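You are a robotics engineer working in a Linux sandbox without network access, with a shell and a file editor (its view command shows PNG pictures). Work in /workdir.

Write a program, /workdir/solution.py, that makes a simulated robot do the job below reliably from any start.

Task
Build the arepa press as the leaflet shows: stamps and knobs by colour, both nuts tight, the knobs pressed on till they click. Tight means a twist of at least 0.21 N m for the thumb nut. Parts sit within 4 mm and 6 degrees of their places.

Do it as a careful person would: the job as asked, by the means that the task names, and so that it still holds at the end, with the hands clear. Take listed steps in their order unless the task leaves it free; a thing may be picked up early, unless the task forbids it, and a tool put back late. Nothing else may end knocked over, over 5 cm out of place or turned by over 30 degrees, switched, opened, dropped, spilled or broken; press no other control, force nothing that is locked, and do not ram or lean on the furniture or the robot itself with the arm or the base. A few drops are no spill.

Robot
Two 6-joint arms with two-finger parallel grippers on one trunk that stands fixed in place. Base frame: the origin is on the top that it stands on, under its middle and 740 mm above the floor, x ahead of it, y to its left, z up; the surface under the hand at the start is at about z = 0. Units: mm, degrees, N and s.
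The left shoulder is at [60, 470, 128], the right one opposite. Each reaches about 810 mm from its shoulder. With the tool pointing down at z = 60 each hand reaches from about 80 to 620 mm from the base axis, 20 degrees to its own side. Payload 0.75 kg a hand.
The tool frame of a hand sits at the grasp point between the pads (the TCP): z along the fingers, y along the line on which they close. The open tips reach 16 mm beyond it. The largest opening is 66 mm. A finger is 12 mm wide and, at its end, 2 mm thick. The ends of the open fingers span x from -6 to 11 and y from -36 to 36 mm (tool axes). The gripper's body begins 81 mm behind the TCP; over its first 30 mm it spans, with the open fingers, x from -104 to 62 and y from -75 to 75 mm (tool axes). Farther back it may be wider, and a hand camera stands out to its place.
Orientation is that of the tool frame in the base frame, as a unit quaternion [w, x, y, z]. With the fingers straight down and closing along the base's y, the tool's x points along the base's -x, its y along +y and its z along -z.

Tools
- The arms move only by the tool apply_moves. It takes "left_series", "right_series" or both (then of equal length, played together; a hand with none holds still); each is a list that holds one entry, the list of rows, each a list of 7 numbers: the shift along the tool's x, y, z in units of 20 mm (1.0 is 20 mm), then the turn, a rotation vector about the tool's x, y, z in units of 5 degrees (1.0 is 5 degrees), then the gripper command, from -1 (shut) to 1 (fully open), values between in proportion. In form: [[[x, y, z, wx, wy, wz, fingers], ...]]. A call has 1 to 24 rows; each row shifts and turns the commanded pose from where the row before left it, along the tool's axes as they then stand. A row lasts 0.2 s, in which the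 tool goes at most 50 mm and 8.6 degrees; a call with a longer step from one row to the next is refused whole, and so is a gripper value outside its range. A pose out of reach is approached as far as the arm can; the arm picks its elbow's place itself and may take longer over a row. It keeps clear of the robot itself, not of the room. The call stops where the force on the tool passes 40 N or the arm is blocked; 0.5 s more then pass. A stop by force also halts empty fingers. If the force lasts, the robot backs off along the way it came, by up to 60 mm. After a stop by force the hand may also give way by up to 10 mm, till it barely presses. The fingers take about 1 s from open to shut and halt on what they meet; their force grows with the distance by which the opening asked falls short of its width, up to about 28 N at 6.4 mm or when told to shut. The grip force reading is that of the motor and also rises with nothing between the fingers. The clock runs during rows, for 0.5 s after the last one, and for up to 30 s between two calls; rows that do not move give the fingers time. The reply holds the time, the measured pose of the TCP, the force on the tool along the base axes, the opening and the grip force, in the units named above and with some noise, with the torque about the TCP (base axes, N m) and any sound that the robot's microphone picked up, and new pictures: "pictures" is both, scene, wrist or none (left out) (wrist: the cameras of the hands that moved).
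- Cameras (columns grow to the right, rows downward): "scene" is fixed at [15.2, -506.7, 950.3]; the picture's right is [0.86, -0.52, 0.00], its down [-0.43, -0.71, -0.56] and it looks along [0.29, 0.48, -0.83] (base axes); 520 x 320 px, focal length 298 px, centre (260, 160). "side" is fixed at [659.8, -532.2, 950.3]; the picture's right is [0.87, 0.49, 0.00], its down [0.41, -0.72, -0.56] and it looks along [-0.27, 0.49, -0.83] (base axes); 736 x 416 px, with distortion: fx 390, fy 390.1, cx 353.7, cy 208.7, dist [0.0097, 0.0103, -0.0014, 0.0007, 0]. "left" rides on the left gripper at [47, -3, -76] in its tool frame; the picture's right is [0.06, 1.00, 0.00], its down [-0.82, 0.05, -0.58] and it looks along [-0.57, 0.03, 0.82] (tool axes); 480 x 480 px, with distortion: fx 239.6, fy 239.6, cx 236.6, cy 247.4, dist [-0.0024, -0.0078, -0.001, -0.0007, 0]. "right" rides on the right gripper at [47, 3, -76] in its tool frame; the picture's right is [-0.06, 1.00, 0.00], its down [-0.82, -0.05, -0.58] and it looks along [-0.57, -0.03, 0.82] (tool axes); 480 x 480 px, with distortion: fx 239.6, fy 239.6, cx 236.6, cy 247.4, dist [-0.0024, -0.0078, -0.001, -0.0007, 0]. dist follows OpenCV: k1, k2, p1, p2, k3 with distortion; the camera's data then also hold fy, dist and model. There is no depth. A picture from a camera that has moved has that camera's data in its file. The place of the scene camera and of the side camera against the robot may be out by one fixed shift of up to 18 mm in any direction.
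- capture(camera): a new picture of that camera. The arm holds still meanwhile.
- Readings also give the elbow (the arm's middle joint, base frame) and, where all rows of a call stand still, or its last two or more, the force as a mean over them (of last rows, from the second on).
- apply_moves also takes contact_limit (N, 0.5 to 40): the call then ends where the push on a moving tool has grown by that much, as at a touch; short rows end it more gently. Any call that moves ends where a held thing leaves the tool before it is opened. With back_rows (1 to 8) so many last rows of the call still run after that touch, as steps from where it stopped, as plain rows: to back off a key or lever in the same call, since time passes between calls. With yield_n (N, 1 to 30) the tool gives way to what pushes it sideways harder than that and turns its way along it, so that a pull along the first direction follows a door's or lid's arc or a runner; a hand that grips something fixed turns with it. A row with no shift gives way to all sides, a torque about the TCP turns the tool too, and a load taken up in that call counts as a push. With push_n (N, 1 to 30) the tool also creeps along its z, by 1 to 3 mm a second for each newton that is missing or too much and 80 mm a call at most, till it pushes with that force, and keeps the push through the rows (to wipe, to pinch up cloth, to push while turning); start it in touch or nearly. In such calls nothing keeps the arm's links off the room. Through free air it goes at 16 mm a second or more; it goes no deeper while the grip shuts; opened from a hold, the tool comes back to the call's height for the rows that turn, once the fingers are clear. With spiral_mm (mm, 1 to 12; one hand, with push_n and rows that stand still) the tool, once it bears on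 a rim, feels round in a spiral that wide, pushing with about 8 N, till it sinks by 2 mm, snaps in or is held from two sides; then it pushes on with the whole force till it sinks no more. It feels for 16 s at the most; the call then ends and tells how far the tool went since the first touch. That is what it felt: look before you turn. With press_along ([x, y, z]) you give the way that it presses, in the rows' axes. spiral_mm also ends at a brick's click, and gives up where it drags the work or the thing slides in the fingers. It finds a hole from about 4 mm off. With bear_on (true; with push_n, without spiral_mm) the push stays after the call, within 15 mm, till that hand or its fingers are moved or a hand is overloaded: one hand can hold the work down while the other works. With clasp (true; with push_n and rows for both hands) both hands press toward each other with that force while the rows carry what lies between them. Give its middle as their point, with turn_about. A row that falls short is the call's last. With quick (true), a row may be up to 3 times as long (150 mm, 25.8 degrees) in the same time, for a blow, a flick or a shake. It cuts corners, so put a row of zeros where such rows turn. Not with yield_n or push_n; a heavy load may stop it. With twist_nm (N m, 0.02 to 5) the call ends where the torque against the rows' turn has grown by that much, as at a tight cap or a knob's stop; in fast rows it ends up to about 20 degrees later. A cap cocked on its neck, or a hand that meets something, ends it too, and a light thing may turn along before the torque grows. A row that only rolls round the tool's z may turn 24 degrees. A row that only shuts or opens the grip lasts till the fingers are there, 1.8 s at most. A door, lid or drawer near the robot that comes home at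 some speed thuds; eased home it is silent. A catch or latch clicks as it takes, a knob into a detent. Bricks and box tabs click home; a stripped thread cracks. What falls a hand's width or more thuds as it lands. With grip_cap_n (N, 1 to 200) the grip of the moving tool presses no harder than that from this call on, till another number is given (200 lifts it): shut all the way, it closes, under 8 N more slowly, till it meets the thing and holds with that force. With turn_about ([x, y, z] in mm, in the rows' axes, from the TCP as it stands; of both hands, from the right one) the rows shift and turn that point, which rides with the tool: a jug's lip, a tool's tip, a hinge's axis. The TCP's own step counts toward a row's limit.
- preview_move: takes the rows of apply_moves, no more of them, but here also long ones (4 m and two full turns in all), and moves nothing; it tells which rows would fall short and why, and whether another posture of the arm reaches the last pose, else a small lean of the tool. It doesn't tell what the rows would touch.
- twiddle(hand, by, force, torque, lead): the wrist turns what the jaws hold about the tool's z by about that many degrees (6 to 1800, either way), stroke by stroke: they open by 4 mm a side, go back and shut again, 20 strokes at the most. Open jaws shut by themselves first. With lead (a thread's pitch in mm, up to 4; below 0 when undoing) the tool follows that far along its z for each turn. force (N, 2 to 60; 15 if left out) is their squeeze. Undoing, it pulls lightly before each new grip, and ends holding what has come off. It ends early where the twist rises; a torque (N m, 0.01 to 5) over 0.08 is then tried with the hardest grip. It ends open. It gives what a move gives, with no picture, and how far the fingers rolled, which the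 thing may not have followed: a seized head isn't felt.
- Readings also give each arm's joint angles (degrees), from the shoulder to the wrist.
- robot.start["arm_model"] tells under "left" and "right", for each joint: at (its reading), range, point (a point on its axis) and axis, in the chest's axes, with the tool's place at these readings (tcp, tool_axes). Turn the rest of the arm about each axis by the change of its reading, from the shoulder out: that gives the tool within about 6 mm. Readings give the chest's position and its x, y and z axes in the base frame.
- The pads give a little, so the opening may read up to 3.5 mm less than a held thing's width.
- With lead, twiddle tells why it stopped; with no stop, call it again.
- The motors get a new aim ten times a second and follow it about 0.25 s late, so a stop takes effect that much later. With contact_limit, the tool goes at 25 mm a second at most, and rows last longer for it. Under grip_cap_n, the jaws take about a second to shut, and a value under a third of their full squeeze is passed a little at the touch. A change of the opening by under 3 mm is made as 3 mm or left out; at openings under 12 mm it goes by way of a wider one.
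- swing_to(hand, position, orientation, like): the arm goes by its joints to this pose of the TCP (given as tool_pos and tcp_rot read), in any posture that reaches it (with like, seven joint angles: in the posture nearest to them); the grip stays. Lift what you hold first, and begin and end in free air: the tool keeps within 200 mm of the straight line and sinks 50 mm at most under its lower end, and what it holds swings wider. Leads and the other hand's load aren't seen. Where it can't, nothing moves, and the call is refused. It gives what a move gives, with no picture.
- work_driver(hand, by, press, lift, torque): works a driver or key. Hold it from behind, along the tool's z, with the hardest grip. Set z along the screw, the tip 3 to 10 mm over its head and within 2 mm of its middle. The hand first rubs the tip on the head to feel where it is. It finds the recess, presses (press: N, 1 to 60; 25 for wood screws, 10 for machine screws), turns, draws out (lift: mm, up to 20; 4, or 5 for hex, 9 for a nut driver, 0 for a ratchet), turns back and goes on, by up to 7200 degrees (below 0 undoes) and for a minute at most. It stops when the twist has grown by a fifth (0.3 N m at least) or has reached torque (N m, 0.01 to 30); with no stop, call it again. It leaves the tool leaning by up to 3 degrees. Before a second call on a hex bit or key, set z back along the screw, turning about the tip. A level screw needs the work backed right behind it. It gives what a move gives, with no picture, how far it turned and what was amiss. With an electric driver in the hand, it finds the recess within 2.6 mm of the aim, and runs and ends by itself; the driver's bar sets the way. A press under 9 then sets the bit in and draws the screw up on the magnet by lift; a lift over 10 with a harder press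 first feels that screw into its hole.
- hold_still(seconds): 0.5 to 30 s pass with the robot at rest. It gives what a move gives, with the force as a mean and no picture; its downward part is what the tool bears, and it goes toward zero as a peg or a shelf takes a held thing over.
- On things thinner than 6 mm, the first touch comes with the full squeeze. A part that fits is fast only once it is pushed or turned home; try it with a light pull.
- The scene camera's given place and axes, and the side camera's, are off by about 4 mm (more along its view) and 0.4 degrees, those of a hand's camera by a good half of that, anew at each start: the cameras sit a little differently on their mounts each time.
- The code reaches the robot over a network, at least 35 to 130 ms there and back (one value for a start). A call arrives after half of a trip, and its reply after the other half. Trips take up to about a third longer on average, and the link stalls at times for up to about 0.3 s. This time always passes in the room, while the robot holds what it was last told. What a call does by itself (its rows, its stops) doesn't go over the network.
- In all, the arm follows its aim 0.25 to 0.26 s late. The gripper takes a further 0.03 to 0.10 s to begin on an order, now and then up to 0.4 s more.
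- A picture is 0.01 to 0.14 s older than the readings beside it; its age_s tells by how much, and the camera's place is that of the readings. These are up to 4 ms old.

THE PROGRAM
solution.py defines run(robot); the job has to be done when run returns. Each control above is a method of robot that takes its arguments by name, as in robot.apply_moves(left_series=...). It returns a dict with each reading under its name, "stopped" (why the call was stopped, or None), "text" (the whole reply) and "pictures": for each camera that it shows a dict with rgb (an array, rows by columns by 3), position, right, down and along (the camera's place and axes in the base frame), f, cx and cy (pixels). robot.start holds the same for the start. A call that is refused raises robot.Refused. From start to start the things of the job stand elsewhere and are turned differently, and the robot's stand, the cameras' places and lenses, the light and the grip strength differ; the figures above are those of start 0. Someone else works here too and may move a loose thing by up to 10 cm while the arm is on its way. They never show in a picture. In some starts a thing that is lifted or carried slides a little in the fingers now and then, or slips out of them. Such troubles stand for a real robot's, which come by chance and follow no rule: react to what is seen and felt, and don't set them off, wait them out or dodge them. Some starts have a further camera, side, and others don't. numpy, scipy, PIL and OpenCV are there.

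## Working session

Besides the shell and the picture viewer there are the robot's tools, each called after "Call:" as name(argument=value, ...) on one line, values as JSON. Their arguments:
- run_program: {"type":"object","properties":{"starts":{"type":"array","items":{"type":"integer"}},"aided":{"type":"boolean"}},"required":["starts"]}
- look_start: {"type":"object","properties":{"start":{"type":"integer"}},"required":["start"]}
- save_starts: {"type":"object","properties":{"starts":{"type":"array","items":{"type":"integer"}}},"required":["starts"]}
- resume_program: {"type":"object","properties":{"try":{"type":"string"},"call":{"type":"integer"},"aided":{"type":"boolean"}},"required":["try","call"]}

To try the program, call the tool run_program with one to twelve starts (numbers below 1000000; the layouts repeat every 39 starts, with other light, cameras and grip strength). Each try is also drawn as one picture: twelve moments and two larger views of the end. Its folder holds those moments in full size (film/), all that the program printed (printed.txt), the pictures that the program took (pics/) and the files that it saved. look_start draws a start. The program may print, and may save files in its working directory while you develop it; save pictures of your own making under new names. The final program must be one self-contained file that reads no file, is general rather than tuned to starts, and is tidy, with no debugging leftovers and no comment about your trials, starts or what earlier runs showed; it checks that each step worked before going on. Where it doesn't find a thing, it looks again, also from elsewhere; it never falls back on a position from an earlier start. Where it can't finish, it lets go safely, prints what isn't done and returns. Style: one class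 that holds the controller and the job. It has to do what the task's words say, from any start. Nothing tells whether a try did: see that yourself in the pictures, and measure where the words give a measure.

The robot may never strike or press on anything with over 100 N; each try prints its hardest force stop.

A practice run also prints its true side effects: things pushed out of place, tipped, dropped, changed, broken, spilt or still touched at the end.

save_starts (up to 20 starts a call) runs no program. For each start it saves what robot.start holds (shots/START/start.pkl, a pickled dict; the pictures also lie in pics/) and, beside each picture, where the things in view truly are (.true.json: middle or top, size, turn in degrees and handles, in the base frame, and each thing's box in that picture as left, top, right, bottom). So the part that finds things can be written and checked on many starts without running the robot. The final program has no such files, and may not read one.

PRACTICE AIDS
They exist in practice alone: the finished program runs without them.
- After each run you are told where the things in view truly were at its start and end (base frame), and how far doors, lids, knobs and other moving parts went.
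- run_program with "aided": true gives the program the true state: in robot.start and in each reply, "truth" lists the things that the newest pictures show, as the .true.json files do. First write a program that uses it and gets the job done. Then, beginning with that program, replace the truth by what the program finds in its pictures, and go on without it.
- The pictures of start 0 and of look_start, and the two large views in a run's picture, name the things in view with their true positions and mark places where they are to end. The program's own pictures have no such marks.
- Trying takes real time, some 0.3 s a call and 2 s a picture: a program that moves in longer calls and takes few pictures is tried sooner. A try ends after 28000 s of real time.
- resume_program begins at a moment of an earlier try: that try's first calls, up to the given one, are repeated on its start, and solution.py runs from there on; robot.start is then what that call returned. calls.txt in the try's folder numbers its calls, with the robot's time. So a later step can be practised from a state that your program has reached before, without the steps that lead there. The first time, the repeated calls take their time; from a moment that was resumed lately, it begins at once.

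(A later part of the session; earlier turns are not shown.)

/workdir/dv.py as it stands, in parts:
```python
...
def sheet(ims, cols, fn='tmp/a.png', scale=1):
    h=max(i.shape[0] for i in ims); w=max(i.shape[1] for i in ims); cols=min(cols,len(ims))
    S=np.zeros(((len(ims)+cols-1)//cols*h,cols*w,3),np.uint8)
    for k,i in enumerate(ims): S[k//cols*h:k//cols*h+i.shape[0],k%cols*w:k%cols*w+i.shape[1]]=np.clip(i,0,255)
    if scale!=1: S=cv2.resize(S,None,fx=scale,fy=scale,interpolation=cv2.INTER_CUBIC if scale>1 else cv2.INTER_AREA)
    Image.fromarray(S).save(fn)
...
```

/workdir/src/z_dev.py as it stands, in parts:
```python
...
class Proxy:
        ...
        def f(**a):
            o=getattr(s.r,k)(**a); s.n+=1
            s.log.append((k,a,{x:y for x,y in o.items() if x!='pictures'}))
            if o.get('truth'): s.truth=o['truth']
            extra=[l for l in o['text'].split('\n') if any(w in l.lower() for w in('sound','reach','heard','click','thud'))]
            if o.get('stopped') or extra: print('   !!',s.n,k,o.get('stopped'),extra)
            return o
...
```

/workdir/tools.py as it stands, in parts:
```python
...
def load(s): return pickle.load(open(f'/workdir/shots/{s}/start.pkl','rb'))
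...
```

Call:
run_program(starts=[0,3], aided=true)

```text
start 0: the program ran to its end; ended at 284 s after 151 calls; force stops 0; side effects: none; picture: runs/008_start0/film.png
truly, at the start (base frame, mm): arepa press bed middle [387.0, 14.0, 52.0], turned -90.0 degrees; mould ring middle [194.0, -387.0, 14.0], turned 111.0 degrees; yellow dough stamp middle [322.0, -366.0, 56.0], turned -45.0 degrees; mould ring middle [150.0, 39.0, 14.0], turned -46.0 degrees; red dough stamp middle [308.0, 297.0, 56.0], turned 58.0 degrees; mould ring middle [445.0, -293.0, 14.0], turned 0.0 degrees; green dough stamp middle [327.0, -489.0, 56.0], turned 97.0 degrees; mould ring middle [233.0, 400.0, 14.0], turned 136.0 degrees; blue dough stamp middle [328.0, 387.0, 56.0], turned 92.0 degrees; guide bridge middle [286.0, -50.0, 18.0], turned -90.0 degrees; spacer sleeve middle [641.0, 242.0, 28.0], turned 8.0 degrees; spacer sleeve middle [575.0, -190.0, 28.0], turned -130.0 degrees; yellow palm knob middle [602.0, 321.0, 15.0], turned -96.0 degrees; red palm knob middle [496.0, -386.0, 15.0], turned 80.0 degrees; green palm knob middle [486.0, 279.0, 15.0], turned 55.0 degrees; blue palm knob middle [579.0, -280.0, 15.0], turned 172.0 degrees
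truly, at the end (base frame, mm): arepa press bed middle [387.0, 14.0, 52.0], turned -90.0 degrees; mould ring middle [391.0, -93.0, 32.0], turned 164.0 degrees; yellow dough stamp middle [322.0, -366.0, 56.0], turned -45.0 degrees; mould ring middle [388.0, 50.0, 29.0], turned -20.0 degrees; red dough stamp middle [308.0, 297.0, 56.0], turned 58.0 degrees; mould ring middle [389.0, -22.0, 29.0], turned 24.0 degrees; green dough stamp middle [327.0, -489.0, 56.0], turned 97.0 degrees; mould ring middle [389.0, 121.0, 32.0], turned 127.0 degrees; blue dough stamp middle [328.0, 387.0, 56.0], turned 92.0 degrees; guide bridge middle [286.0, -50.0, 18.0], turned -90.0 degrees; spacer sleeve middle [641.0, 242.0, 28.0], turned 8.0 degrees; spacer sleeve middle [575.0, -190.0, 28.0], turned -130.0 degrees; yellow palm knob middle [602.0, 321.0, 15.0], turned -96.0 degrees; red palm knob middle [496.0, -386.0, 15.0], turned 80.0 degrees; green palm knob middle [486.0, 279.0, 15.0], turned 55.0 degrees; blue palm knob middle [579.0, -280.0, 15.0], turned 172.0 degrees
9  0.3  0.5  0.1 -0.  -0. ]
   101 seated 64 0.86 [-0.7 -1.3 17.2] 2.03
      true [-36.  -1.] [15.0, 43.0] 0 
STATE 2 call 101 t 193.5
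   101 PLAN ring None 36.0 [ 449.9 -287.9    0. ] right 10 0.4 True
   105 refind [ 0.1  0.5 -0.2] 0.89
   107 refind [ 0.4 -0.6  1.1] 0.78
   109 line_up [-1.5  2.7  0. ] [ 0.3 -0.2  0.1  0.4 -0.1 -0. ]
   110 line_up [ 2.4 -1.6  0. ] [-0.3  0.4 -0.3 -0.1  0.  -0.3]
   111 line_up [-0.6  0.   0. ] [-0.1 -0.3  0.3  0.5 -0.3 -0.5]
   111 before grip [-0.1  0.2  2.7  0.5 -0.3  0. ]
   112 gripped 55.1 27.7
   116 bed 99 0.85 [ 0.   0.4  0.8 -0.1 -0.1 -0.1]
   116 hold 48 0.83 [ 3.3  0.3 -4.2 -0.1  1.5  0. ]
      true [35.  0.] [36.0, 65.0] 1 
   117 line_up [ 7.5 -4.6  0. ] [-0.5 -0.  -0.1 -1.3 -0.1  0.7]
   118 line_up [-2.3  1.7  0. ] [ 0.4  0.4 -0.4 -0.2  0.5  0.5]
   119 line_up [ 1.2 -0.7  0. ] [-0.2 -0.1  0.   0.1 -0.1 -0.2]
   120 line_up [ 0.7 -0.9  0. ] [-0.1 -0.1 -0.1 -0.1  0.2 -0.1]
   121 line_up [-2.3  2.4  0. ] [ 0.3 -0.1  0.3  0.2 -0.5 -0. ]
   122 line_up [-1.5 -2.2  0. ] [ 0.   0.3  0.1 -0.1  0.6  0.2]
   122 lined [ 1.9 -1.3 22.6]
   123 entered [ 1.  -1.2 21.6] [-7.2, -9.3, 5.2]
   124 down [ 0.3 -0.3 19.9] [-3.0, -3.8, 15.2]
   127 bed 125 0.91 [-0.2  1.2  0.3 -0.2 -0.4 -0.1]
   127 seated 64 0.97 [ 1.3 -0.4 15.2] 0.86
      true [36.  0.] [15.0, 43.0] 0 
STATE 3 call 127 t 241.3
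   127 PLAN ring None 108.0 [ 199.7 -384.4    0. ] right 0 0.7 True
   130 refind [0.2 0.5 2.2] 0.73
   132 refind [ 0.9 -0.5 -1.8] 0.8
   134 line_up [ 0.4  1.7 -0. ] [ 0.4  0.2  0.4 -0.  -0.8  0.8]
   135 line_up [ 0.9 -0.6  0. ] [-0.4  0.1  0.1  0.  -0.3 -0.7]
   135 before grip [ 1.5 -0.3  1.3  0.4 -0.6  0.3]
   136 gripped 55.1 28.0
   140 bed 93 0.84 [ 0.   0.9  1.2  0.  -0.1 -0. ]
   140 hold 48 0.9 [ 3.8  0.3 -3.4 -0.1  2.8  0. ]
      true [108.   1.] [31.0, 59.0] 0 
   141 line_up [ 4.7 -5.8  0. ] [-0.4  0.2  0.2 -1.   0.1  0.6]
   142 line_up [-4.6  2.8  0. ] [ 0.3 -0.7  0.7  0.7 -0.5 -0.4]
   143 line_up [-3.1 -1.5  0. ] [ 0.2 -0.1  0.5 -0.   0.3  0.1]
   144 line_up [ 1.3 -0.9  0. ] [-0.2  0.  -0.2 -0.   0.2 -0. ]
   145 line_up [1.2 1.3 0. ] [-0.   0.2 -0.3  0.  -0.1  0. ]
   146 line_up [1.9 0.5 0. ] [-0.2  0.3 -0.6  0.1  0.3 -0.3]
   146 lined [-1.2  2.6 25.9]
   147 entered [-1.2  3.  23.5] [0.8, -0.7, 12.3]
   148 down [-0.4  2.2 19.9] [3.1, -1.0, 20.5]
   151 bed 105 0.97 [-0.4  1.1  0.9  0.1 -0.2  0.1]
   151 seated 64 0.83 [-1.7  2.2 17.5] 4.07
      true [107.   2.] [14.0, 51.0] 7 
STATE 4 call 151 t 283.7

start 3: the program ran to its end; ended at 331 s after 165 calls; force stops 0; side effects: none; picture: runs/008_start3/film.png
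truly, at the start (base frame, mm): arepa press bed middle [305.0, -90.0, 52.0], turned -89.0 degrees; mould ring middle [295.0, -426.0, 14.0], turned -179.0 degrees; yellow dough stamp middle [211.0, -521.0, 56.0], turned 144.0 degrees; mould ring middle [6.0, 153.0, 14.0], turned 4.0 degrees; red dough stamp middle [186.0, 168.0, 56.0], turned 70.0 degrees; mould ring middle [515.0, -403.0, 14.0], turned 31.0 degrees; green dough stamp middle [330.0, -567.0, 56.0], turned 79.0 degrees; mould ring middle [407.0, 99.0, 14.0], turned -179.0 degrees; blue dough stamp middle [362.0, 261.0, 56.0], turned 73.0 degrees; guide bridge middle [95.0, -108.0, 17.0], turned -86.0 degrees; spacer sleeve middle [255.0, 217.0, 28.0], turned 98.0 degrees; spacer sleeve middle [431.0, -157.0, 28.0], turned 93.0 degrees; yellow palm knob middle [556.0, 187.0, 15.0], turned 98.0 degrees; red palm knob middle [410.0, -371.0, 15.0], turned -58.0 degrees; green palm knob middle [344.0, 182.0, 15.0], turned 39.0 degrees; blue palm knob middle [223.0, -325.0, 15.0], turned -64.0 degrees
truly, at the end (base frame, mm): arepa press bed middle [305.0, -90.0, 52.0], turned -89.0 degrees; mould ring middle [308.0, -199.0, 29.0], turned -129.0 degrees; yellow dough stamp middle [211.0, -521.0, 56.0], turned 144.0 degrees; mould ring middle [304.0, 18.0, 29.0], turned 113.0 degrees; red dough stamp middle [186.0, 168.0, 56.0], turned 70.0 degrees; mould ring middle [309.0, -123.0, 33.0], turned 79.0 degrees; green dough stamp middle [330.0, -567.0, 56.0], turned 79.0 degrees; mould ring middle [306.0, -54.0, 29.0], turned 148.0 degrees; blue dough stamp middle [362.0, 261.0, 56.0], turned 73.0 degrees; guide bridge middle [95.0, -108.0, 17.0], turned -86.0 degrees; spacer sleeve middle [255.0, 217.0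, 28.0], turned 98.0 degrees; spacer sleeve middle [431.0, -157.0, 28.0], turned 93.0 degrees; yellow palm knob middle [556.0, 187.0, 15.0], turned 98.0 degrees; red palm knob middle [410.0, -371.0, 15.0], turned -58.0 degrees; green palm knob middle [344.0, 182.0, 15.0], turned 39.0 degrees; blue palm knob middle [223.0, -325.0, 15.0], turned -64.0 degrees
 -0.8  1.2 -0.   0.   0.1]
   115 line_up [-1.2 -0.8 -0. ] [-0.1 -0.3  0.6 -0.  -0.6 -0. ]
   116 line_up [ 0.8 -2.1  0. ] [ 0.   0.5 -1.1 -0.2  0.5  0.1]
   117 line_up [ 2.   0.1 -0. ] [ 0.1  0.4 -0.4  0.2  0.2 -0.1]
   117 lined [ 0.5  2.3 24.3]
   118 entered [-0.6  1.1 16.5] [-6.1, 12.4, 2.3]
   119 down [ 0.4  0.8 16. ] [9.5, -17.5, 6.0]
   122 bed 178 0.91 [-0.7 -0.1 -0.2  0.1 -0.3 -0.1]
   122 seated 64 0.94 [ 0.5  0.7 15.5] 1.21
      true [-36.   -0.4] [15.0, 43.0] 0 
STATE 2 call 122 t 254.0
   122 PLAN ring None 36.0 [ 514.3 -405.9    0. ] right 0 0.0 True
   126 refind [0.2 1.2 0.6] 0.66
   128 refind [-0.8  0.3  2.5] 0.66
   130 line_up [-0.1 -1.  -0. ] [-0.2 -0.3  0.4  0.1 -0.5  0.1]
   130 before grip [ 0.4 -0.9  2.6  0.2 -0.6 -0.3]
   131 gripped 55.2 26.0
   135 bed 109 0.8 [-0.4  1.   0.9 -0.1 -0.1 -0.2]
   135 hold 50 0.92 [ 3.3 -0.1 -0.7  0.5  2.8 -0. ]
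      true [33.  -0.6] [28.0, 58.0] 2 
   136 line_up [ 5.6 -4.5 -0. ] [-0.3  0.   0.1 -1.5  0.   1. ]
   137 line_up [ 0.5 -2.5 -0. ] [-0.4 -0.6  0.7  0.4 -0.5 -0.7]
   138 line_up [ 0.5 -0.2 -0. ] [ 0.1  0.1 -0.4 -0.3  0.5  0.3]
   138 lined [-1.   1.4 27.2]
   139 entered [-0.3  0.1 21. ] [-6.1, -11.1, 12.7]
   140 down [-1.2  1.2 13.9] [-0.8, -1.7, 16.9]
   143 bed 131 0.95 [-0.4  0.7  0.7 -0.2 -0.1 -0.1]
   143 seated 64 0.89 [-2.1  2.1 18.8] 4.11
      true [33.1  1.4] [14.0, 51.0] 8 
STATE 3 call 143 t 293.6
   143 PLAN ring None 108.0 [ 294.2 -428.6    0. ] right 0 0.7 True
   145 refind [0.1 0.9 2.3] 0.97
   147 refind [ 0.3 -0.  -1.2] 0.75
   149 line_up [-1.8  1.  -0. ] [ 0.1 -0.5  0.6  0.3 -0.5  0. ]
   150 line_up [-2.5 -0.8  0. ] [ 0.  -0.5  0.3 -0.1  0.2  0.2]
   151 line_up [ 1.  1. -0.] [ 0.2  0.5 -0.3  0.   0.1  0.1]
   151 before grip [ 1.5  1.1  1.1  0.1 -0.2  0. ]
   152 gripped 54.6 25.9
   156 bed 101 0.8 [-0.7  1.   0.8  0.  -0.1 -0. ]
   156 hold 48 0.92 [ 4.3  0.3 -2.6  0.   3.1  0. ]
      true [105.   -0.8] [28.0, 57.0] 1 
   157 line_up [ 4.6 -6.1 -0. ] [-0.6 -0.4  0.6 -1.1 -0.5 -0.1]
   158 line_up [-2.  -3.3 -0. ] [-0.2 -0.5  0.3  0.1  0.6 -0.2]
   159 line_up [ 2.9  1.9 -0. ] [-0.1  0.2 -0.7 -0.1  0.1  0.1]
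   160 line_up [ 0.3 -0.3 -0. ] [-0.  -0.   0.  -0.1 -0.1  0. ]
   160 lined [-0.7  1.2 25.8]
   161 entered [ 0.2 -0.2 21.2] [-2.9, -6.2, 17.8]
   162 down [-0.2  0.2 16.5] [-0.3, -3.0, 24.8]
   165 bed 108 0.96 [-0.4  0.9  0.9  0.1 -0.1  0. ]
   165 seated 64 1.0 [ 1.  -0.1 13.8] 0.67
      true [109.   -0.9] [15.0, 43.0] 0 
STATE 4 call 165 t 331.1
```

```bash
cd /workdir; cat > ov.py <<'E'
import sys,glob,numpy as np
from dv import sheet,Image
d=glob.glob(f'runs/{sys.argv[1]}*')[0]; F=sorted(glob.glob(d+'/v*.png'))
if len(sys.argv)>2: F=[f for f in F if int(f[-8:-4]) in map(int,sys.argv[2:])]
sheet([np.array(Image.open(f))[:340] for f in F],4 if len(F)>6 else 3,scale=1 if len(F)>6 else 1.3)
E
python ov.py 008_start3
```

```text
Traceback (most recent call last):
  File "/workdir/ov.py", line 2, in <module>
    from dv import sheet,Image
  File "/workdir/dv.py", line 4, in <module>
    for f in sorted(glob.glob('/workdir/src/[a-f]_*.py')): exec(compile(open(f).read(),f,'exec'))
                                                                ~~~~~~~^^^^^^^^^^^^^^^^^^^^^^^^^
  File "/workdir/src/f_job.py", line 3
    def place_of(self, kind, slot):
IndentationError: unexpected indent
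```

View /workdir/tmp/a.png

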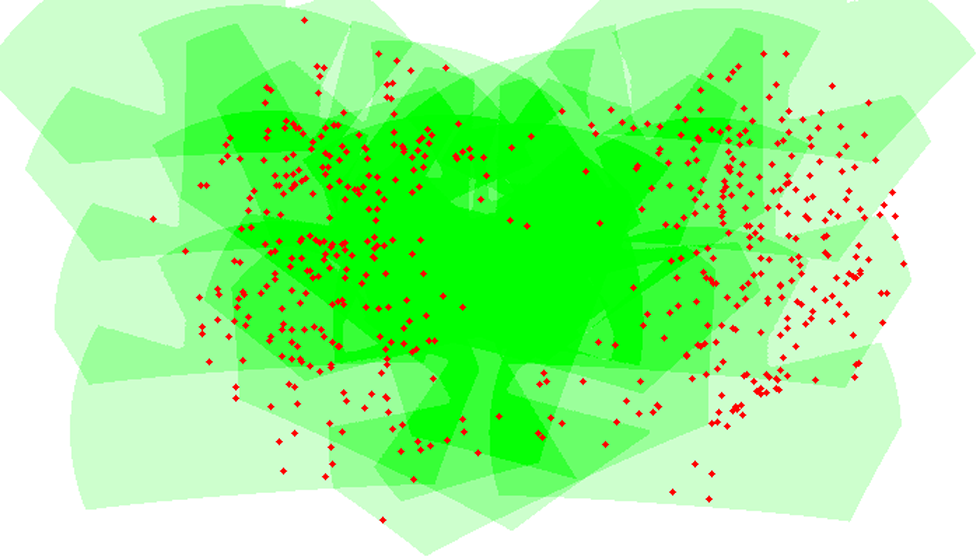

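```bash
cd /workdir; python - <<'E'
s=open('dv.py').read()
s=s.replace("for f in sorted(glob.glob('/workdir/src/[a-f]_*.py')): exec(compile(open(f).read(),f,'exec'))","open('/workdir/tmp/all.py','w').write(''.join(open(f).read() for f in sorted(glob.glob('/workdir/src/[a-f]_*.py')))); exec(compile(open('/workdir/tmp/all.py').read(),'/workdir/tmp/all.py','exec'))")
open('dv.py','w').write(s)
E
python ov.py 008_start3; sed -n '20,30p' runs/008_start3/calls.txt; ls runs/008_start3/pics | tail -4; python - <<'E'
import pickle
st,L=pickle.load(open('/workdir/runs/008_start3/log.pkl','rb')); print(L[-3][2]['text'][:900])
E
```

```text
20 40.8 s apply_moves
21 41.6 s apply_moves
22 45.6 s apply_moves
23 46.4 s apply_moves
24 50.0 s apply_moves
25 50.7 s apply_moves
26 53.8 s apply_moves
27 54.5 s apply_moves
28 57.0 s apply_moves
29 57.8 s apply_moves
30 63.8 s apply_moves
188_right.json
188_right.png
197_right.json
197_right.png
time_s: 328.8
left_tool_pos: [284.4, 482.5, 268.4]
left_tcp_rot: [0.001, 0.123, 0.992, 0.001]
left_contact_force: [8.7, 0.4, 4.4]
left_mean force: [8.45, -0.62, 3.82]
left_wrist_torque: [0.11, -0.31, 0.02]
left_opening: 66.0
left_gripper_force: 0.0
left_joint angles: [-3.1, -25.0, 0.0, 106.7, -0.1, 98.1, -17.2]
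left_elbow: [-13.2, 466.1, 425.0]
right_tool_pos: [311.2, -190.0, 42.7]
right_tcp_rot: [0.028, -0.519, 0.854, 0.017]
right_contact_force: [-0.4, 0.1, 0.3]
right_mean force: [-0.04, 0.31, 0.7]
right_wrist_torque: [-0.04, -0.1, 0.03]
right_opening: 66.0
right_gripper_force: 0.1
right_joint angles: [47.6, 11.0, 0.0, 113.3, 1.2, 52.2, -15.7]
right_elbow: [138.1, -385.0, 410.8]
right joints allow a turn about the tool's z of: [190.0, -160.0]
chest position: [-0.1, -0.0, 128.0]
chest axes: [[1.0, 0.0, 0.0], [0.0, 1.0, 0.0], [0.0, 0.0, 1.0]]
```

View /workdir/tmp/a.png

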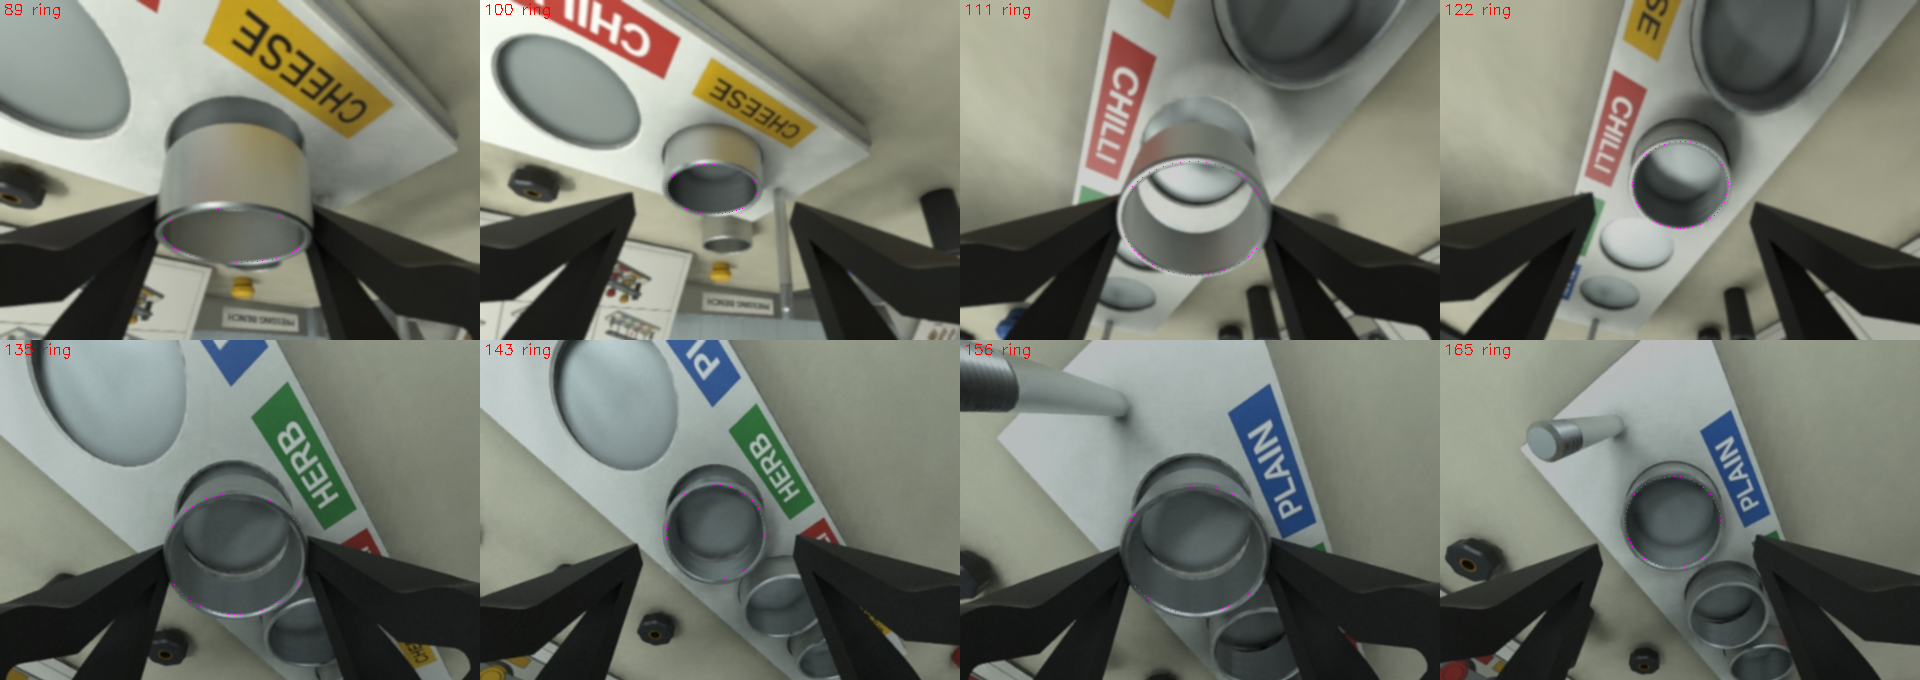

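```bash
cd /workdir && ls && cat mk && wc -l src/*.py && cat src/a_geom.py
```

```text
__pycache__
c10.py
c11.py
c12.py
c13.py
c14.py
c15.py
c16.py
c17.py
c18.py
c2.py
c3.py
c4.py
c5.py
c6.py
c7.py
c8.py
c9.py
calib.py
dev_base.py
dv.py
e.py
kin.py
mk
ov.py
pics
runs
shots
solution.py
src
start0
tmp
tools.py
#!/bin/bash
cd /workdir; cat src/[a-f]_*.py src/z_dev.py > solution.py; printf '%s\n' "$@" >> solution.py; python -m py_compile solution.py
  175 src/a_geom.py
  192 src/b_view.py
  300 src/c_shapes.py
  156 src/d_plan.py
  242 src/e_move.py
  197 src/f_job.py
   50 src/z_dev.py
 1312 total
"""Builds the arepa press: rings, stamps, sleeves, bridge, thumb nuts and knobs, in the leaflet's order.

Both hands first survey the bench. The bed, whose shape is known, serves as the target that calibrates
each arm. Every part is then found again from close by, picked, measured in the fingers together with
the bed, fitted, and checked by eye. Lengths are in mm, angles in radians unless a name says otherwise.
"""
import itertools
from math import acos, atan2, cos, degrees, hypot, pi, radians, sin
from types import SimpleNamespace

import cv2
import numpy as np
from scipy.optimize import least_squares
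from scipy.spatial.transform import Rotation

# ---------------------------------------------------------------- geometry

UP = np.array([0.0, 0.0, 1.0])
norm = np.linalg.norm
inv = np.linalg.inv


def rot(vector):
    return cv2.Rodrigues(np.asarray(vector, float))[0]


def rotvec(R):
    return Rotation.from_matrix(R).as_rotvec()


def rot_x(a):
    return np.array([[1, 0, 0], [0, cos(a), -sin(a)], [0, sin(a), cos(a)]])


def rot_y(a):
    return np.array([[cos(a), 0, sin(a)], [0, 1, 0], [-sin(a), 0, cos(a)]])


def rot_z(a):
    return np.array([[cos(a), -sin(a), 0], [sin(a), cos(a), 0], [0, 0, 1]])


def pose(position=(0, 0, 0), R=None):
    T = np.eye(4)
    T[:3, 3] = position
    if R is not None:
        T[:3, :3] = R
    return T


def carry(T, points):
    return np.asarray(points, float) @ T[:3, :3].T + T[:3, 3]


def raised(T, height):
    return pose(UP * height) @ T


def nudged(T, step, pivot):
    """T shifted by step[:3] and turned by step[3:] about the pivot."""
    R = rot(step[3:])
    return pose(pivot + step[:3] - R @ pivot, R) @ T


def step_between(A, B, pivot):
    """The step for which nudged(A, step, pivot) is B."""
    D = B @ inv(A)
    return np.r_[carry(D, pivot) - pivot, rotvec(D[:3, :3])]


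def tilt_deg(T):
    return degrees(acos(min(1.0, T[2, 2])))


def heading(T):
    return atan2(T[1, 0], T[0, 0])


def pointing_down(yaw_deg, lean_deg=0.0):
    """Tool axes with the fingers down, leaning toward the yaw direction, and the camera behind them."""
    return rot_z(radians(yaw_deg)) @ rot_y(radians(-lean_deg)) @ np.diag([-1.0, 1.0, -1.0])


# ---------------------------------------------------------------- arms

JOINTS = [0, 1, 3, 4, 5, 6]
FLANGE = np.array([[0.0, 0, 1], [0, 1, 0], [-1, 0, 0]])
# Expected size of an arm's errors: joint offsets, base shift, tool shift, tool turn, sag of three joints.
ERROR_SIZE = np.r_[np.radians([2.5] * 6), [6.0] * 3, [3.0] * 3, np.radians([0.6] * 2), np.radians([0.5] * 3)]


def make_arm(model, chest):
    """Links and joint conventions of an arm, with angles that are zero when it points straight ahead."""
    points = np.array(model["point"])[JOINTS] + chest
    tcp = np.array(model["tcp"]) + chest
    links = norm(np.diff([points[1], points[2], points[4], tcp], axis=0), axis=1)
    arm = SimpleNamespace(shoulder=points[1], links=links, error=np.zeros(len(ERROR_SIZE)))
    angles = inverse(arm, pose(tcp, np.array(model["tool_axes"]).T))
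    arm.sign = np.sign((chain(arm, angles)[2] * np.array(model["axis"])[JOINTS]).sum(1))
    arm.zero = np.radians(np.array(model["at"])[JOINTS]) - arm.sign * angles
    limits = (np.radians(np.array(model["range"])[JOINTS]) - arm.zero[:, None]) * arm.sign[:, None]
    arm.low, arm.high = limits.min(1), limits.max(1)
    return arm


def chain(arm, a):
    """The tool's pose at the joint angles a, and a point and the direction of each joint's axis."""
    base = rot_z(a[0])
    upper, fore = base @ rot_y(a[1]), base @ rot_y(a[1] + a[2])
    hand = fore @ rot_x(a[3]) @ rot_y(a[4])
    elbow = arm.shoulder + upper[:, 0] * arm.links[0]
    wrist = elbow + fore[:, 0] * arm.links[1]
    tool = pose(wrist + hand[:, 0] * arm.links[2], hand @ rot_x(a[5]) @ FLANGE)
    points = np.array([arm.shoulder, arm.shoulder, elbow, wrist, wrist, wrist])
    return tool, points, np.array([UP, base[:, 1], base[:, 1], fore[:, 0], hand[:, 1], hand[:, 0]])


def forward(arm, a):
    return chain(arm, a)[0]


def jacobian(arm, a):
    tool, points, axes = chain(arm, a)
    return np.vstack([np.cross(axes, tool[:3, 3] - points).T, axes.T])


def inverse(arm, T):
    """Joint angles (elbow up) for a tool pose, or None beyond the arm's reach."""
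    upper, fore, hand = arm.links
    wrist = T[:3, 3] - T[:3, 2] * hand - arm.shoulder
    bend = (wrist @ wrist - upper ** 2 - fore ** 2) / (2 * upper * fore)
    if abs(bend) >= 1:
        return None
    azimuth, bend = atan2(wrist[1], wrist[0]), acos(bend)
    lift = -atan2(wrist[2], hypot(wrist[0], wrist[1])) - atan2(fore * sin(bend), upper + fore * cos(bend))
    M = (rot_z(azimuth) @ rot_y(lift + bend)).T @ T[:3, :3] @ FLANGE.T
    pitch = acos(min(1.0, max(-1.0, M[0, 0])))
    return np.array([azimuth, lift, bend, atan2(M[1, 0], -M[2, 0]), pitch, atan2(M[0, 1], M[0, 2])])


def joint_error(error, a):
    """What the true joint angles have over their readings: offsets, and sag under the links' weight."""
    upper, fore = cos(a[1]), cos(a[1] + a[2])
    return error[:6] + np.array([0, error[14] * (upper + fore), error[15] * fore, 0, error[16] * cos(a[1] + a[2] + a[4]), 0])


def tool_error(error):
    return pose(error[9:12], rot([error[12], error[13], 0]))


def true_pose(arm, a, error=None):
    """Where the tool truly is when the joints read a."""
    error = arm.error if error is None else error
    return pose(error[6:9]) @ forward(arm, a + joint_error(error, a)) @ tool_error(error)


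def readings_for(arm, T):
    """The joint readings at which the tool truly is at T, or None."""
    a = inverse(arm, pose(-arm.error[6:9]) @ T @ inv(tool_error(arm.error)))
    return None if a is None else a - joint_error(arm.error, a - joint_error(arm.error, a))


def read_pose(reply, hand):
    w, x, y, z = reply[hand + "_tcp_rot"]
    return pose(reply[hand + "_tool_pos"], Rotation.from_quat([x, y, z, w]).as_matrix())


def read_joints(arm, reply, hand):
    """The joint readings, refined by the finer reading of the tool's position."""
    a = (np.radians(np.array(reply[hand + "_joint angles"])[JOINTS]) - arm.zero) * arm.sign
    tool, weight = forward(arm, a), np.array([1 / 0.12] * 3 + [1 / 0.0012] * 3)
    miss = step_between(tool, read_pose(reply, hand), tool[:3, 3])
    system = np.vstack([jacobian(arm, a) * weight[:, None], np.eye(6) / 0.001])
    return a + np.linalg.lstsq(system, np.r_[miss * weight, np.zeros(6)], rcond=None)[0]
```

```bash
cd /workdir && cat src/b_view.py
```

```text
# ---------------------------------------------------------------- pictures

COLOURS = ("yellow", "red", "green", "blue")


def make_view(picture, tool_read):
    """A hand camera's picture with its lens, its given mount on the tool and its feature maps."""
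    u, _, vt = np.linalg.svd(np.array([picture["right"], picture["down"], picture["along"]]).T)
    rgb = cv2.GaussianBlur(picture["rgb"].astype(np.float32), (0, 0), 0.7)
    rgb *= 160 / max(float(np.percentile(rgb[:190:4, ::4, 1], 65)), 20.0)
    return SimpleNamespace(
        rgb=rgb, maps={}, mount=inv(tool_read) @ pose(picture["position"], u @ vt),
        focal=np.array([picture["f"], picture.get("fy", picture["f"])]),
        centre=np.array([picture["cx"], picture["cy"]]), dist=np.array(picture.get("dist", np.zeros(5)), float),
        free=np.ones(rgb.shape[:2], np.uint8))


def feature(view, name):
    """A map that is high on things of the named look; a clear edge in it is a step of about 0.3."""
    if name not in view.maps:
        r, g, b = cv2.split(view.rgb)
        top = np.maximum(np.maximum(r, g), b) + 15
        view.maps[name] = {
            "yellow": lambda: (np.minimum(r * 0.8, g) - b - np.maximum(0, 0.6 * r - g)) / top,
            "red": lambda: (r - np.maximum(1.6 * g - 0.6 * b, b)) / top,
            "green": lambda: (g - np.maximum(r, b)) / top * 1.3,
            "blue": lambda: (b - np.maximum(r, g * 0.9)) / top,
            "steel": lambda: (b - r) / top * 2,
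            "hollow": lambda: -np.log(b + 25),
            "dark": lambda: -top / 160,
        }[name]()
    return view.maps[name]


def distort(view, x, y):
    k1, k2, p1, p2, k3 = view.dist
    r2 = np.minimum(x * x + y * y, 3.0)
    gain = 1 + r2 * (k1 + r2 * (k2 + r2 * k3))
    return np.stack([x * gain + 2 * p1 * x * y + p2 * (r2 + 2 * x * x),
                     y * gain + p1 * (r2 + 2 * y * y) + 2 * p2 * x * y], -1)


def project(view, points):
    X = (np.asarray(points, float) - view.camera[:3, 3]) @ view.camera[:3, :3]
    depth = np.maximum(X[..., 2], 2.0)
    return distort(view, X[..., 0] / depth, X[..., 1] / depth) * view.focal + view.centre


def lift_pixel(view, pixel, height):
    """The point at this height that a pixel shows; None if the pixel looks too level or upward."""
    seen = (np.asarray(pixel, float) - view.centre) / view.focal
    ray = view.camera[:3, :3] @ np.r_[2 * seen - distort(view, *seen), 1.0]
    if ray[2] > -0.25 * norm(ray):
        return None
    return view.camera[:3, 3] + ray * (height - view.camera[2, 3]) / ray[2]


def sample(image, uv, interpolation=cv2.INTER_LINEAR, border=cv2.BORDER_REPLICATE):
    uv = np.asarray(uv, np.float32)
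    grid = uv.reshape(-1, uv.shape[-2] if uv.ndim > 2 else 1, 2)
    values = cv2.remap(image, grid, None, interpolation, borderMode=border)
    return values.reshape(uv.shape[:-1] + image.shape[2:])


def level_grid(x0, x1, y0, y1, z, cell):
    x, y = np.meshgrid(np.arange(x0, x1, cell), np.arange(y0, y1, cell), indexing="ij")
    return np.stack([x, y, np.full_like(x, z)], -1).astype(float)


def visible(mask, uv):
    return sample(mask, uv, cv2.INTER_NEAREST, cv2.BORDER_CONSTANT) > 0


def cover(mask, view, points, margin=3):
    """Clears the mask where a convex body with these corners stands in the picture."""
    hull = cv2.convexHull(np.clip(project(view, points), -3000, 3000).round().astype(np.int32))
    cv2.fillConvexPoly(mask, hull, 0)
    if margin:
        cv2.polylines(mask, [hull], True, 0, 2 * margin)


# ---------------------------------------------------------------- fitting shapes to edges

def circle(centre, radius, count=24):
    """Points and directions of a level circle, with its inside on the left."""
    a = np.arange(count) * 2 * pi / count
    return (np.stack([np.cos(a), np.sin(a), 0 * a], 1) * radius + centre,
            np.stack([-np.sin(a), np.cos(a), 0 * a], 1))


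def segment(start, end, spacing):
    start, end = np.array(start, float), np.array(end, float)
    count = max(2, int(norm(end - start) / spacing))
    along = (np.arange(count)[:, None] + 0.5) / count
    return start + (end - start) * along, np.tile((end - start) / norm(end - start), (count, 1))


def rectangle(x0, x1, y0, y1, z, spacing):
    corners = [(x0, y0, z), (x1, y0, z), (x1, y1, z), (x0, y1, z)]
    sides = [segment(corners[i], corners[(i + 1) % 4], spacing) for i in range(4)]
    return np.vstack([side[0] for side in sides]), np.vstack([side[1] for side in sides])


def silhouette(view, T, corners, spacing=3.0):
    """Points and directions along the outline of a convex body, as this view sees it at the pose T."""
    uv = project(view, carry(T, corners)).astype(np.float32)
    order = cv2.convexHull(uv, clockwise=True, returnPoints=False).ravel()
    order = np.r_[order, order[0]]
    run = np.r_[0, np.cumsum(norm(np.diff(uv[order], axis=0), axis=1))]
    at = np.linspace(0, run[-1], int(np.clip(run[-1] / spacing, 24, 90)), endpoint=False)
    points = np.stack([np.interp(at, run, corners[order, k]) for k in range(3)], 1)
    directions = np.roll(points, -1, 0) - np.roll(points, 1, 0)
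    return points, directions / np.maximum(norm(directions, axis=1), 1e-6)[:, None]


def edge_response(view, look, uv, normal, offsets):
    """How strongly an edge of this look shows at each offset (px) along each point's outward normal."""
    image = view.rgb if look == "any" else feature(view, look)
    side = np.stack([-normal[:, 1], normal[:, 0]], 1)[:, None]

    def profile(shift):
        at = uv[:, None] + normal[:, None] * (offsets + shift)[:, None]
        return sum(sample(image, at + k * side) for k in (-1, 0, 1)) / 3

    blur_shift = -0.7 if look == "hollow" else 0.0
    step = profile(blur_shift - 0.8) - profile(blur_shift + 0.8)
    return norm(step, axis=-1) / 200 if look == "any" else step


def edges_in_view(view, T, edges):
    """Of a list of (look, points, directions), the points that can be seen, with their pixels and normals."""
    for look, points, directions in edges:
        world = carry(T, points)
        uv = project(view, world)
        along = project(view, world + directions @ T[:3, :3].T * 0.2) - uv
        normal = np.stack([-along[:, 1], along[:, 0]], 1) / np.maximum(norm(along, axis=1), 1e-6)[:, None]
        seen = visible(view.free, uv)
        if seen.any():
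            yield look, points[seen], uv[seen], normal[seen]


def match_edges(view, T, edges, reach):
    """For each model point in view: the point, the nearest clear edge within reach px, its normal and strength."""
    offsets = np.arange(-reach - 0.5, reach + 0.51, 0.5)
    found = []
    for look, points, uv, normal in edges_in_view(view, T, edges):
        response = edge_response(view, look, uv, normal, offsets)
        inner = response[:, 1:-1]
        peaks = np.where((inner >= response[:, :-2]) & (inner >= response[:, 2:]) & (inner > 0), inner, 0)
        best = (np.sqrt(peaks) * (1 - 0.5 * (offsets[1:-1] / reach) ** 2)).argmax(1)
        rows = np.arange(len(best))
        before, peak, after = (response[rows, best + k] for k in range(3))
        fine = np.clip(0.5 * (before - after) / np.minimum(before - 2 * peak + after, -1e-9), -1, 1)
        found.append((points, uv + normal * (offsets[best + 1] + 0.5 * fine)[:, None], normal, peaks[rows, best]))
    return [np.concatenate(column) for column in zip(*found)]


def fit_pose(views, guess, model, spread, reaches, pivot=None, start=None):
    """Moves a model from its guessed pose till its edges lie on those of the pictures.

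    model(view, T) gives the edges; spread is the guess's uncertainty (shift, and turn about the pivot).
    The result holds the pose, how many points were in view, the share of them that found their edge,
    and the information that the pictures gave about the step."""
    pivot = guess[:3, 3] if pivot is None else pivot
    step = np.zeros(6) if start is None else step_between(guess, start, pivot)
    for reach in reaches:
        T = nudged(guess, step, pivot)
        matched = [(view, match_edges(view, T, model(view, T), reach)) for view in views]
        matched = [(view, matches) for view, matches in matched if matches]
        if sum(len(matches[0]) for _, matches in matched) < 10:
            return SimpleNamespace(pose=guess, count=0, support=0.0, information=np.zeros((6, 6)))
        strength = np.concatenate([matches[3] for _, matches in matched])
        trust = np.clip(strength / 0.05 - 0.5, 0, 1) / (0.5 + 0.15 * reach) ** 2
        for _ in range(3):
            T, rows = nudged(guess, step, pivot), []
            for view, (points, edge, normal, _) in matched:
                world = carry(T, points)
                across = ((project(view, world + np.vstack([np.zeros(3), np.eye(3) * 0.05])[:, None]) - edge) * normal).sum(-1)
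                slope = (across[1:] - across[0]).T / 0.05
                rows.append(np.column_stack([slope, np.cross(world - pivot - step[:3], slope), across[0]]))
            J, miss = np.vstack(rows)[:, :6], np.vstack(rows)[:, 6]
            weight = trust / (1 + (miss / (0.5 * reach)) ** 2) ** 2
            information = J.T @ (J * weight[:, None])
            step = step - np.linalg.solve(information + np.diag(spread ** -2.0), J.T @ (weight * miss) + step / spread ** 2)
    hits = (abs(miss) < 1.2) & (strength > 0.04)
    return SimpleNamespace(pose=nudged(guess, step, pivot), count=len(hits), support=hits.mean(), information=information)


def spread_of(shift, turn_deg):
    return np.r_[np.broadcast_to(shift, 3), np.radians(np.broadcast_to(turn_deg, 3))].astype(float)
```

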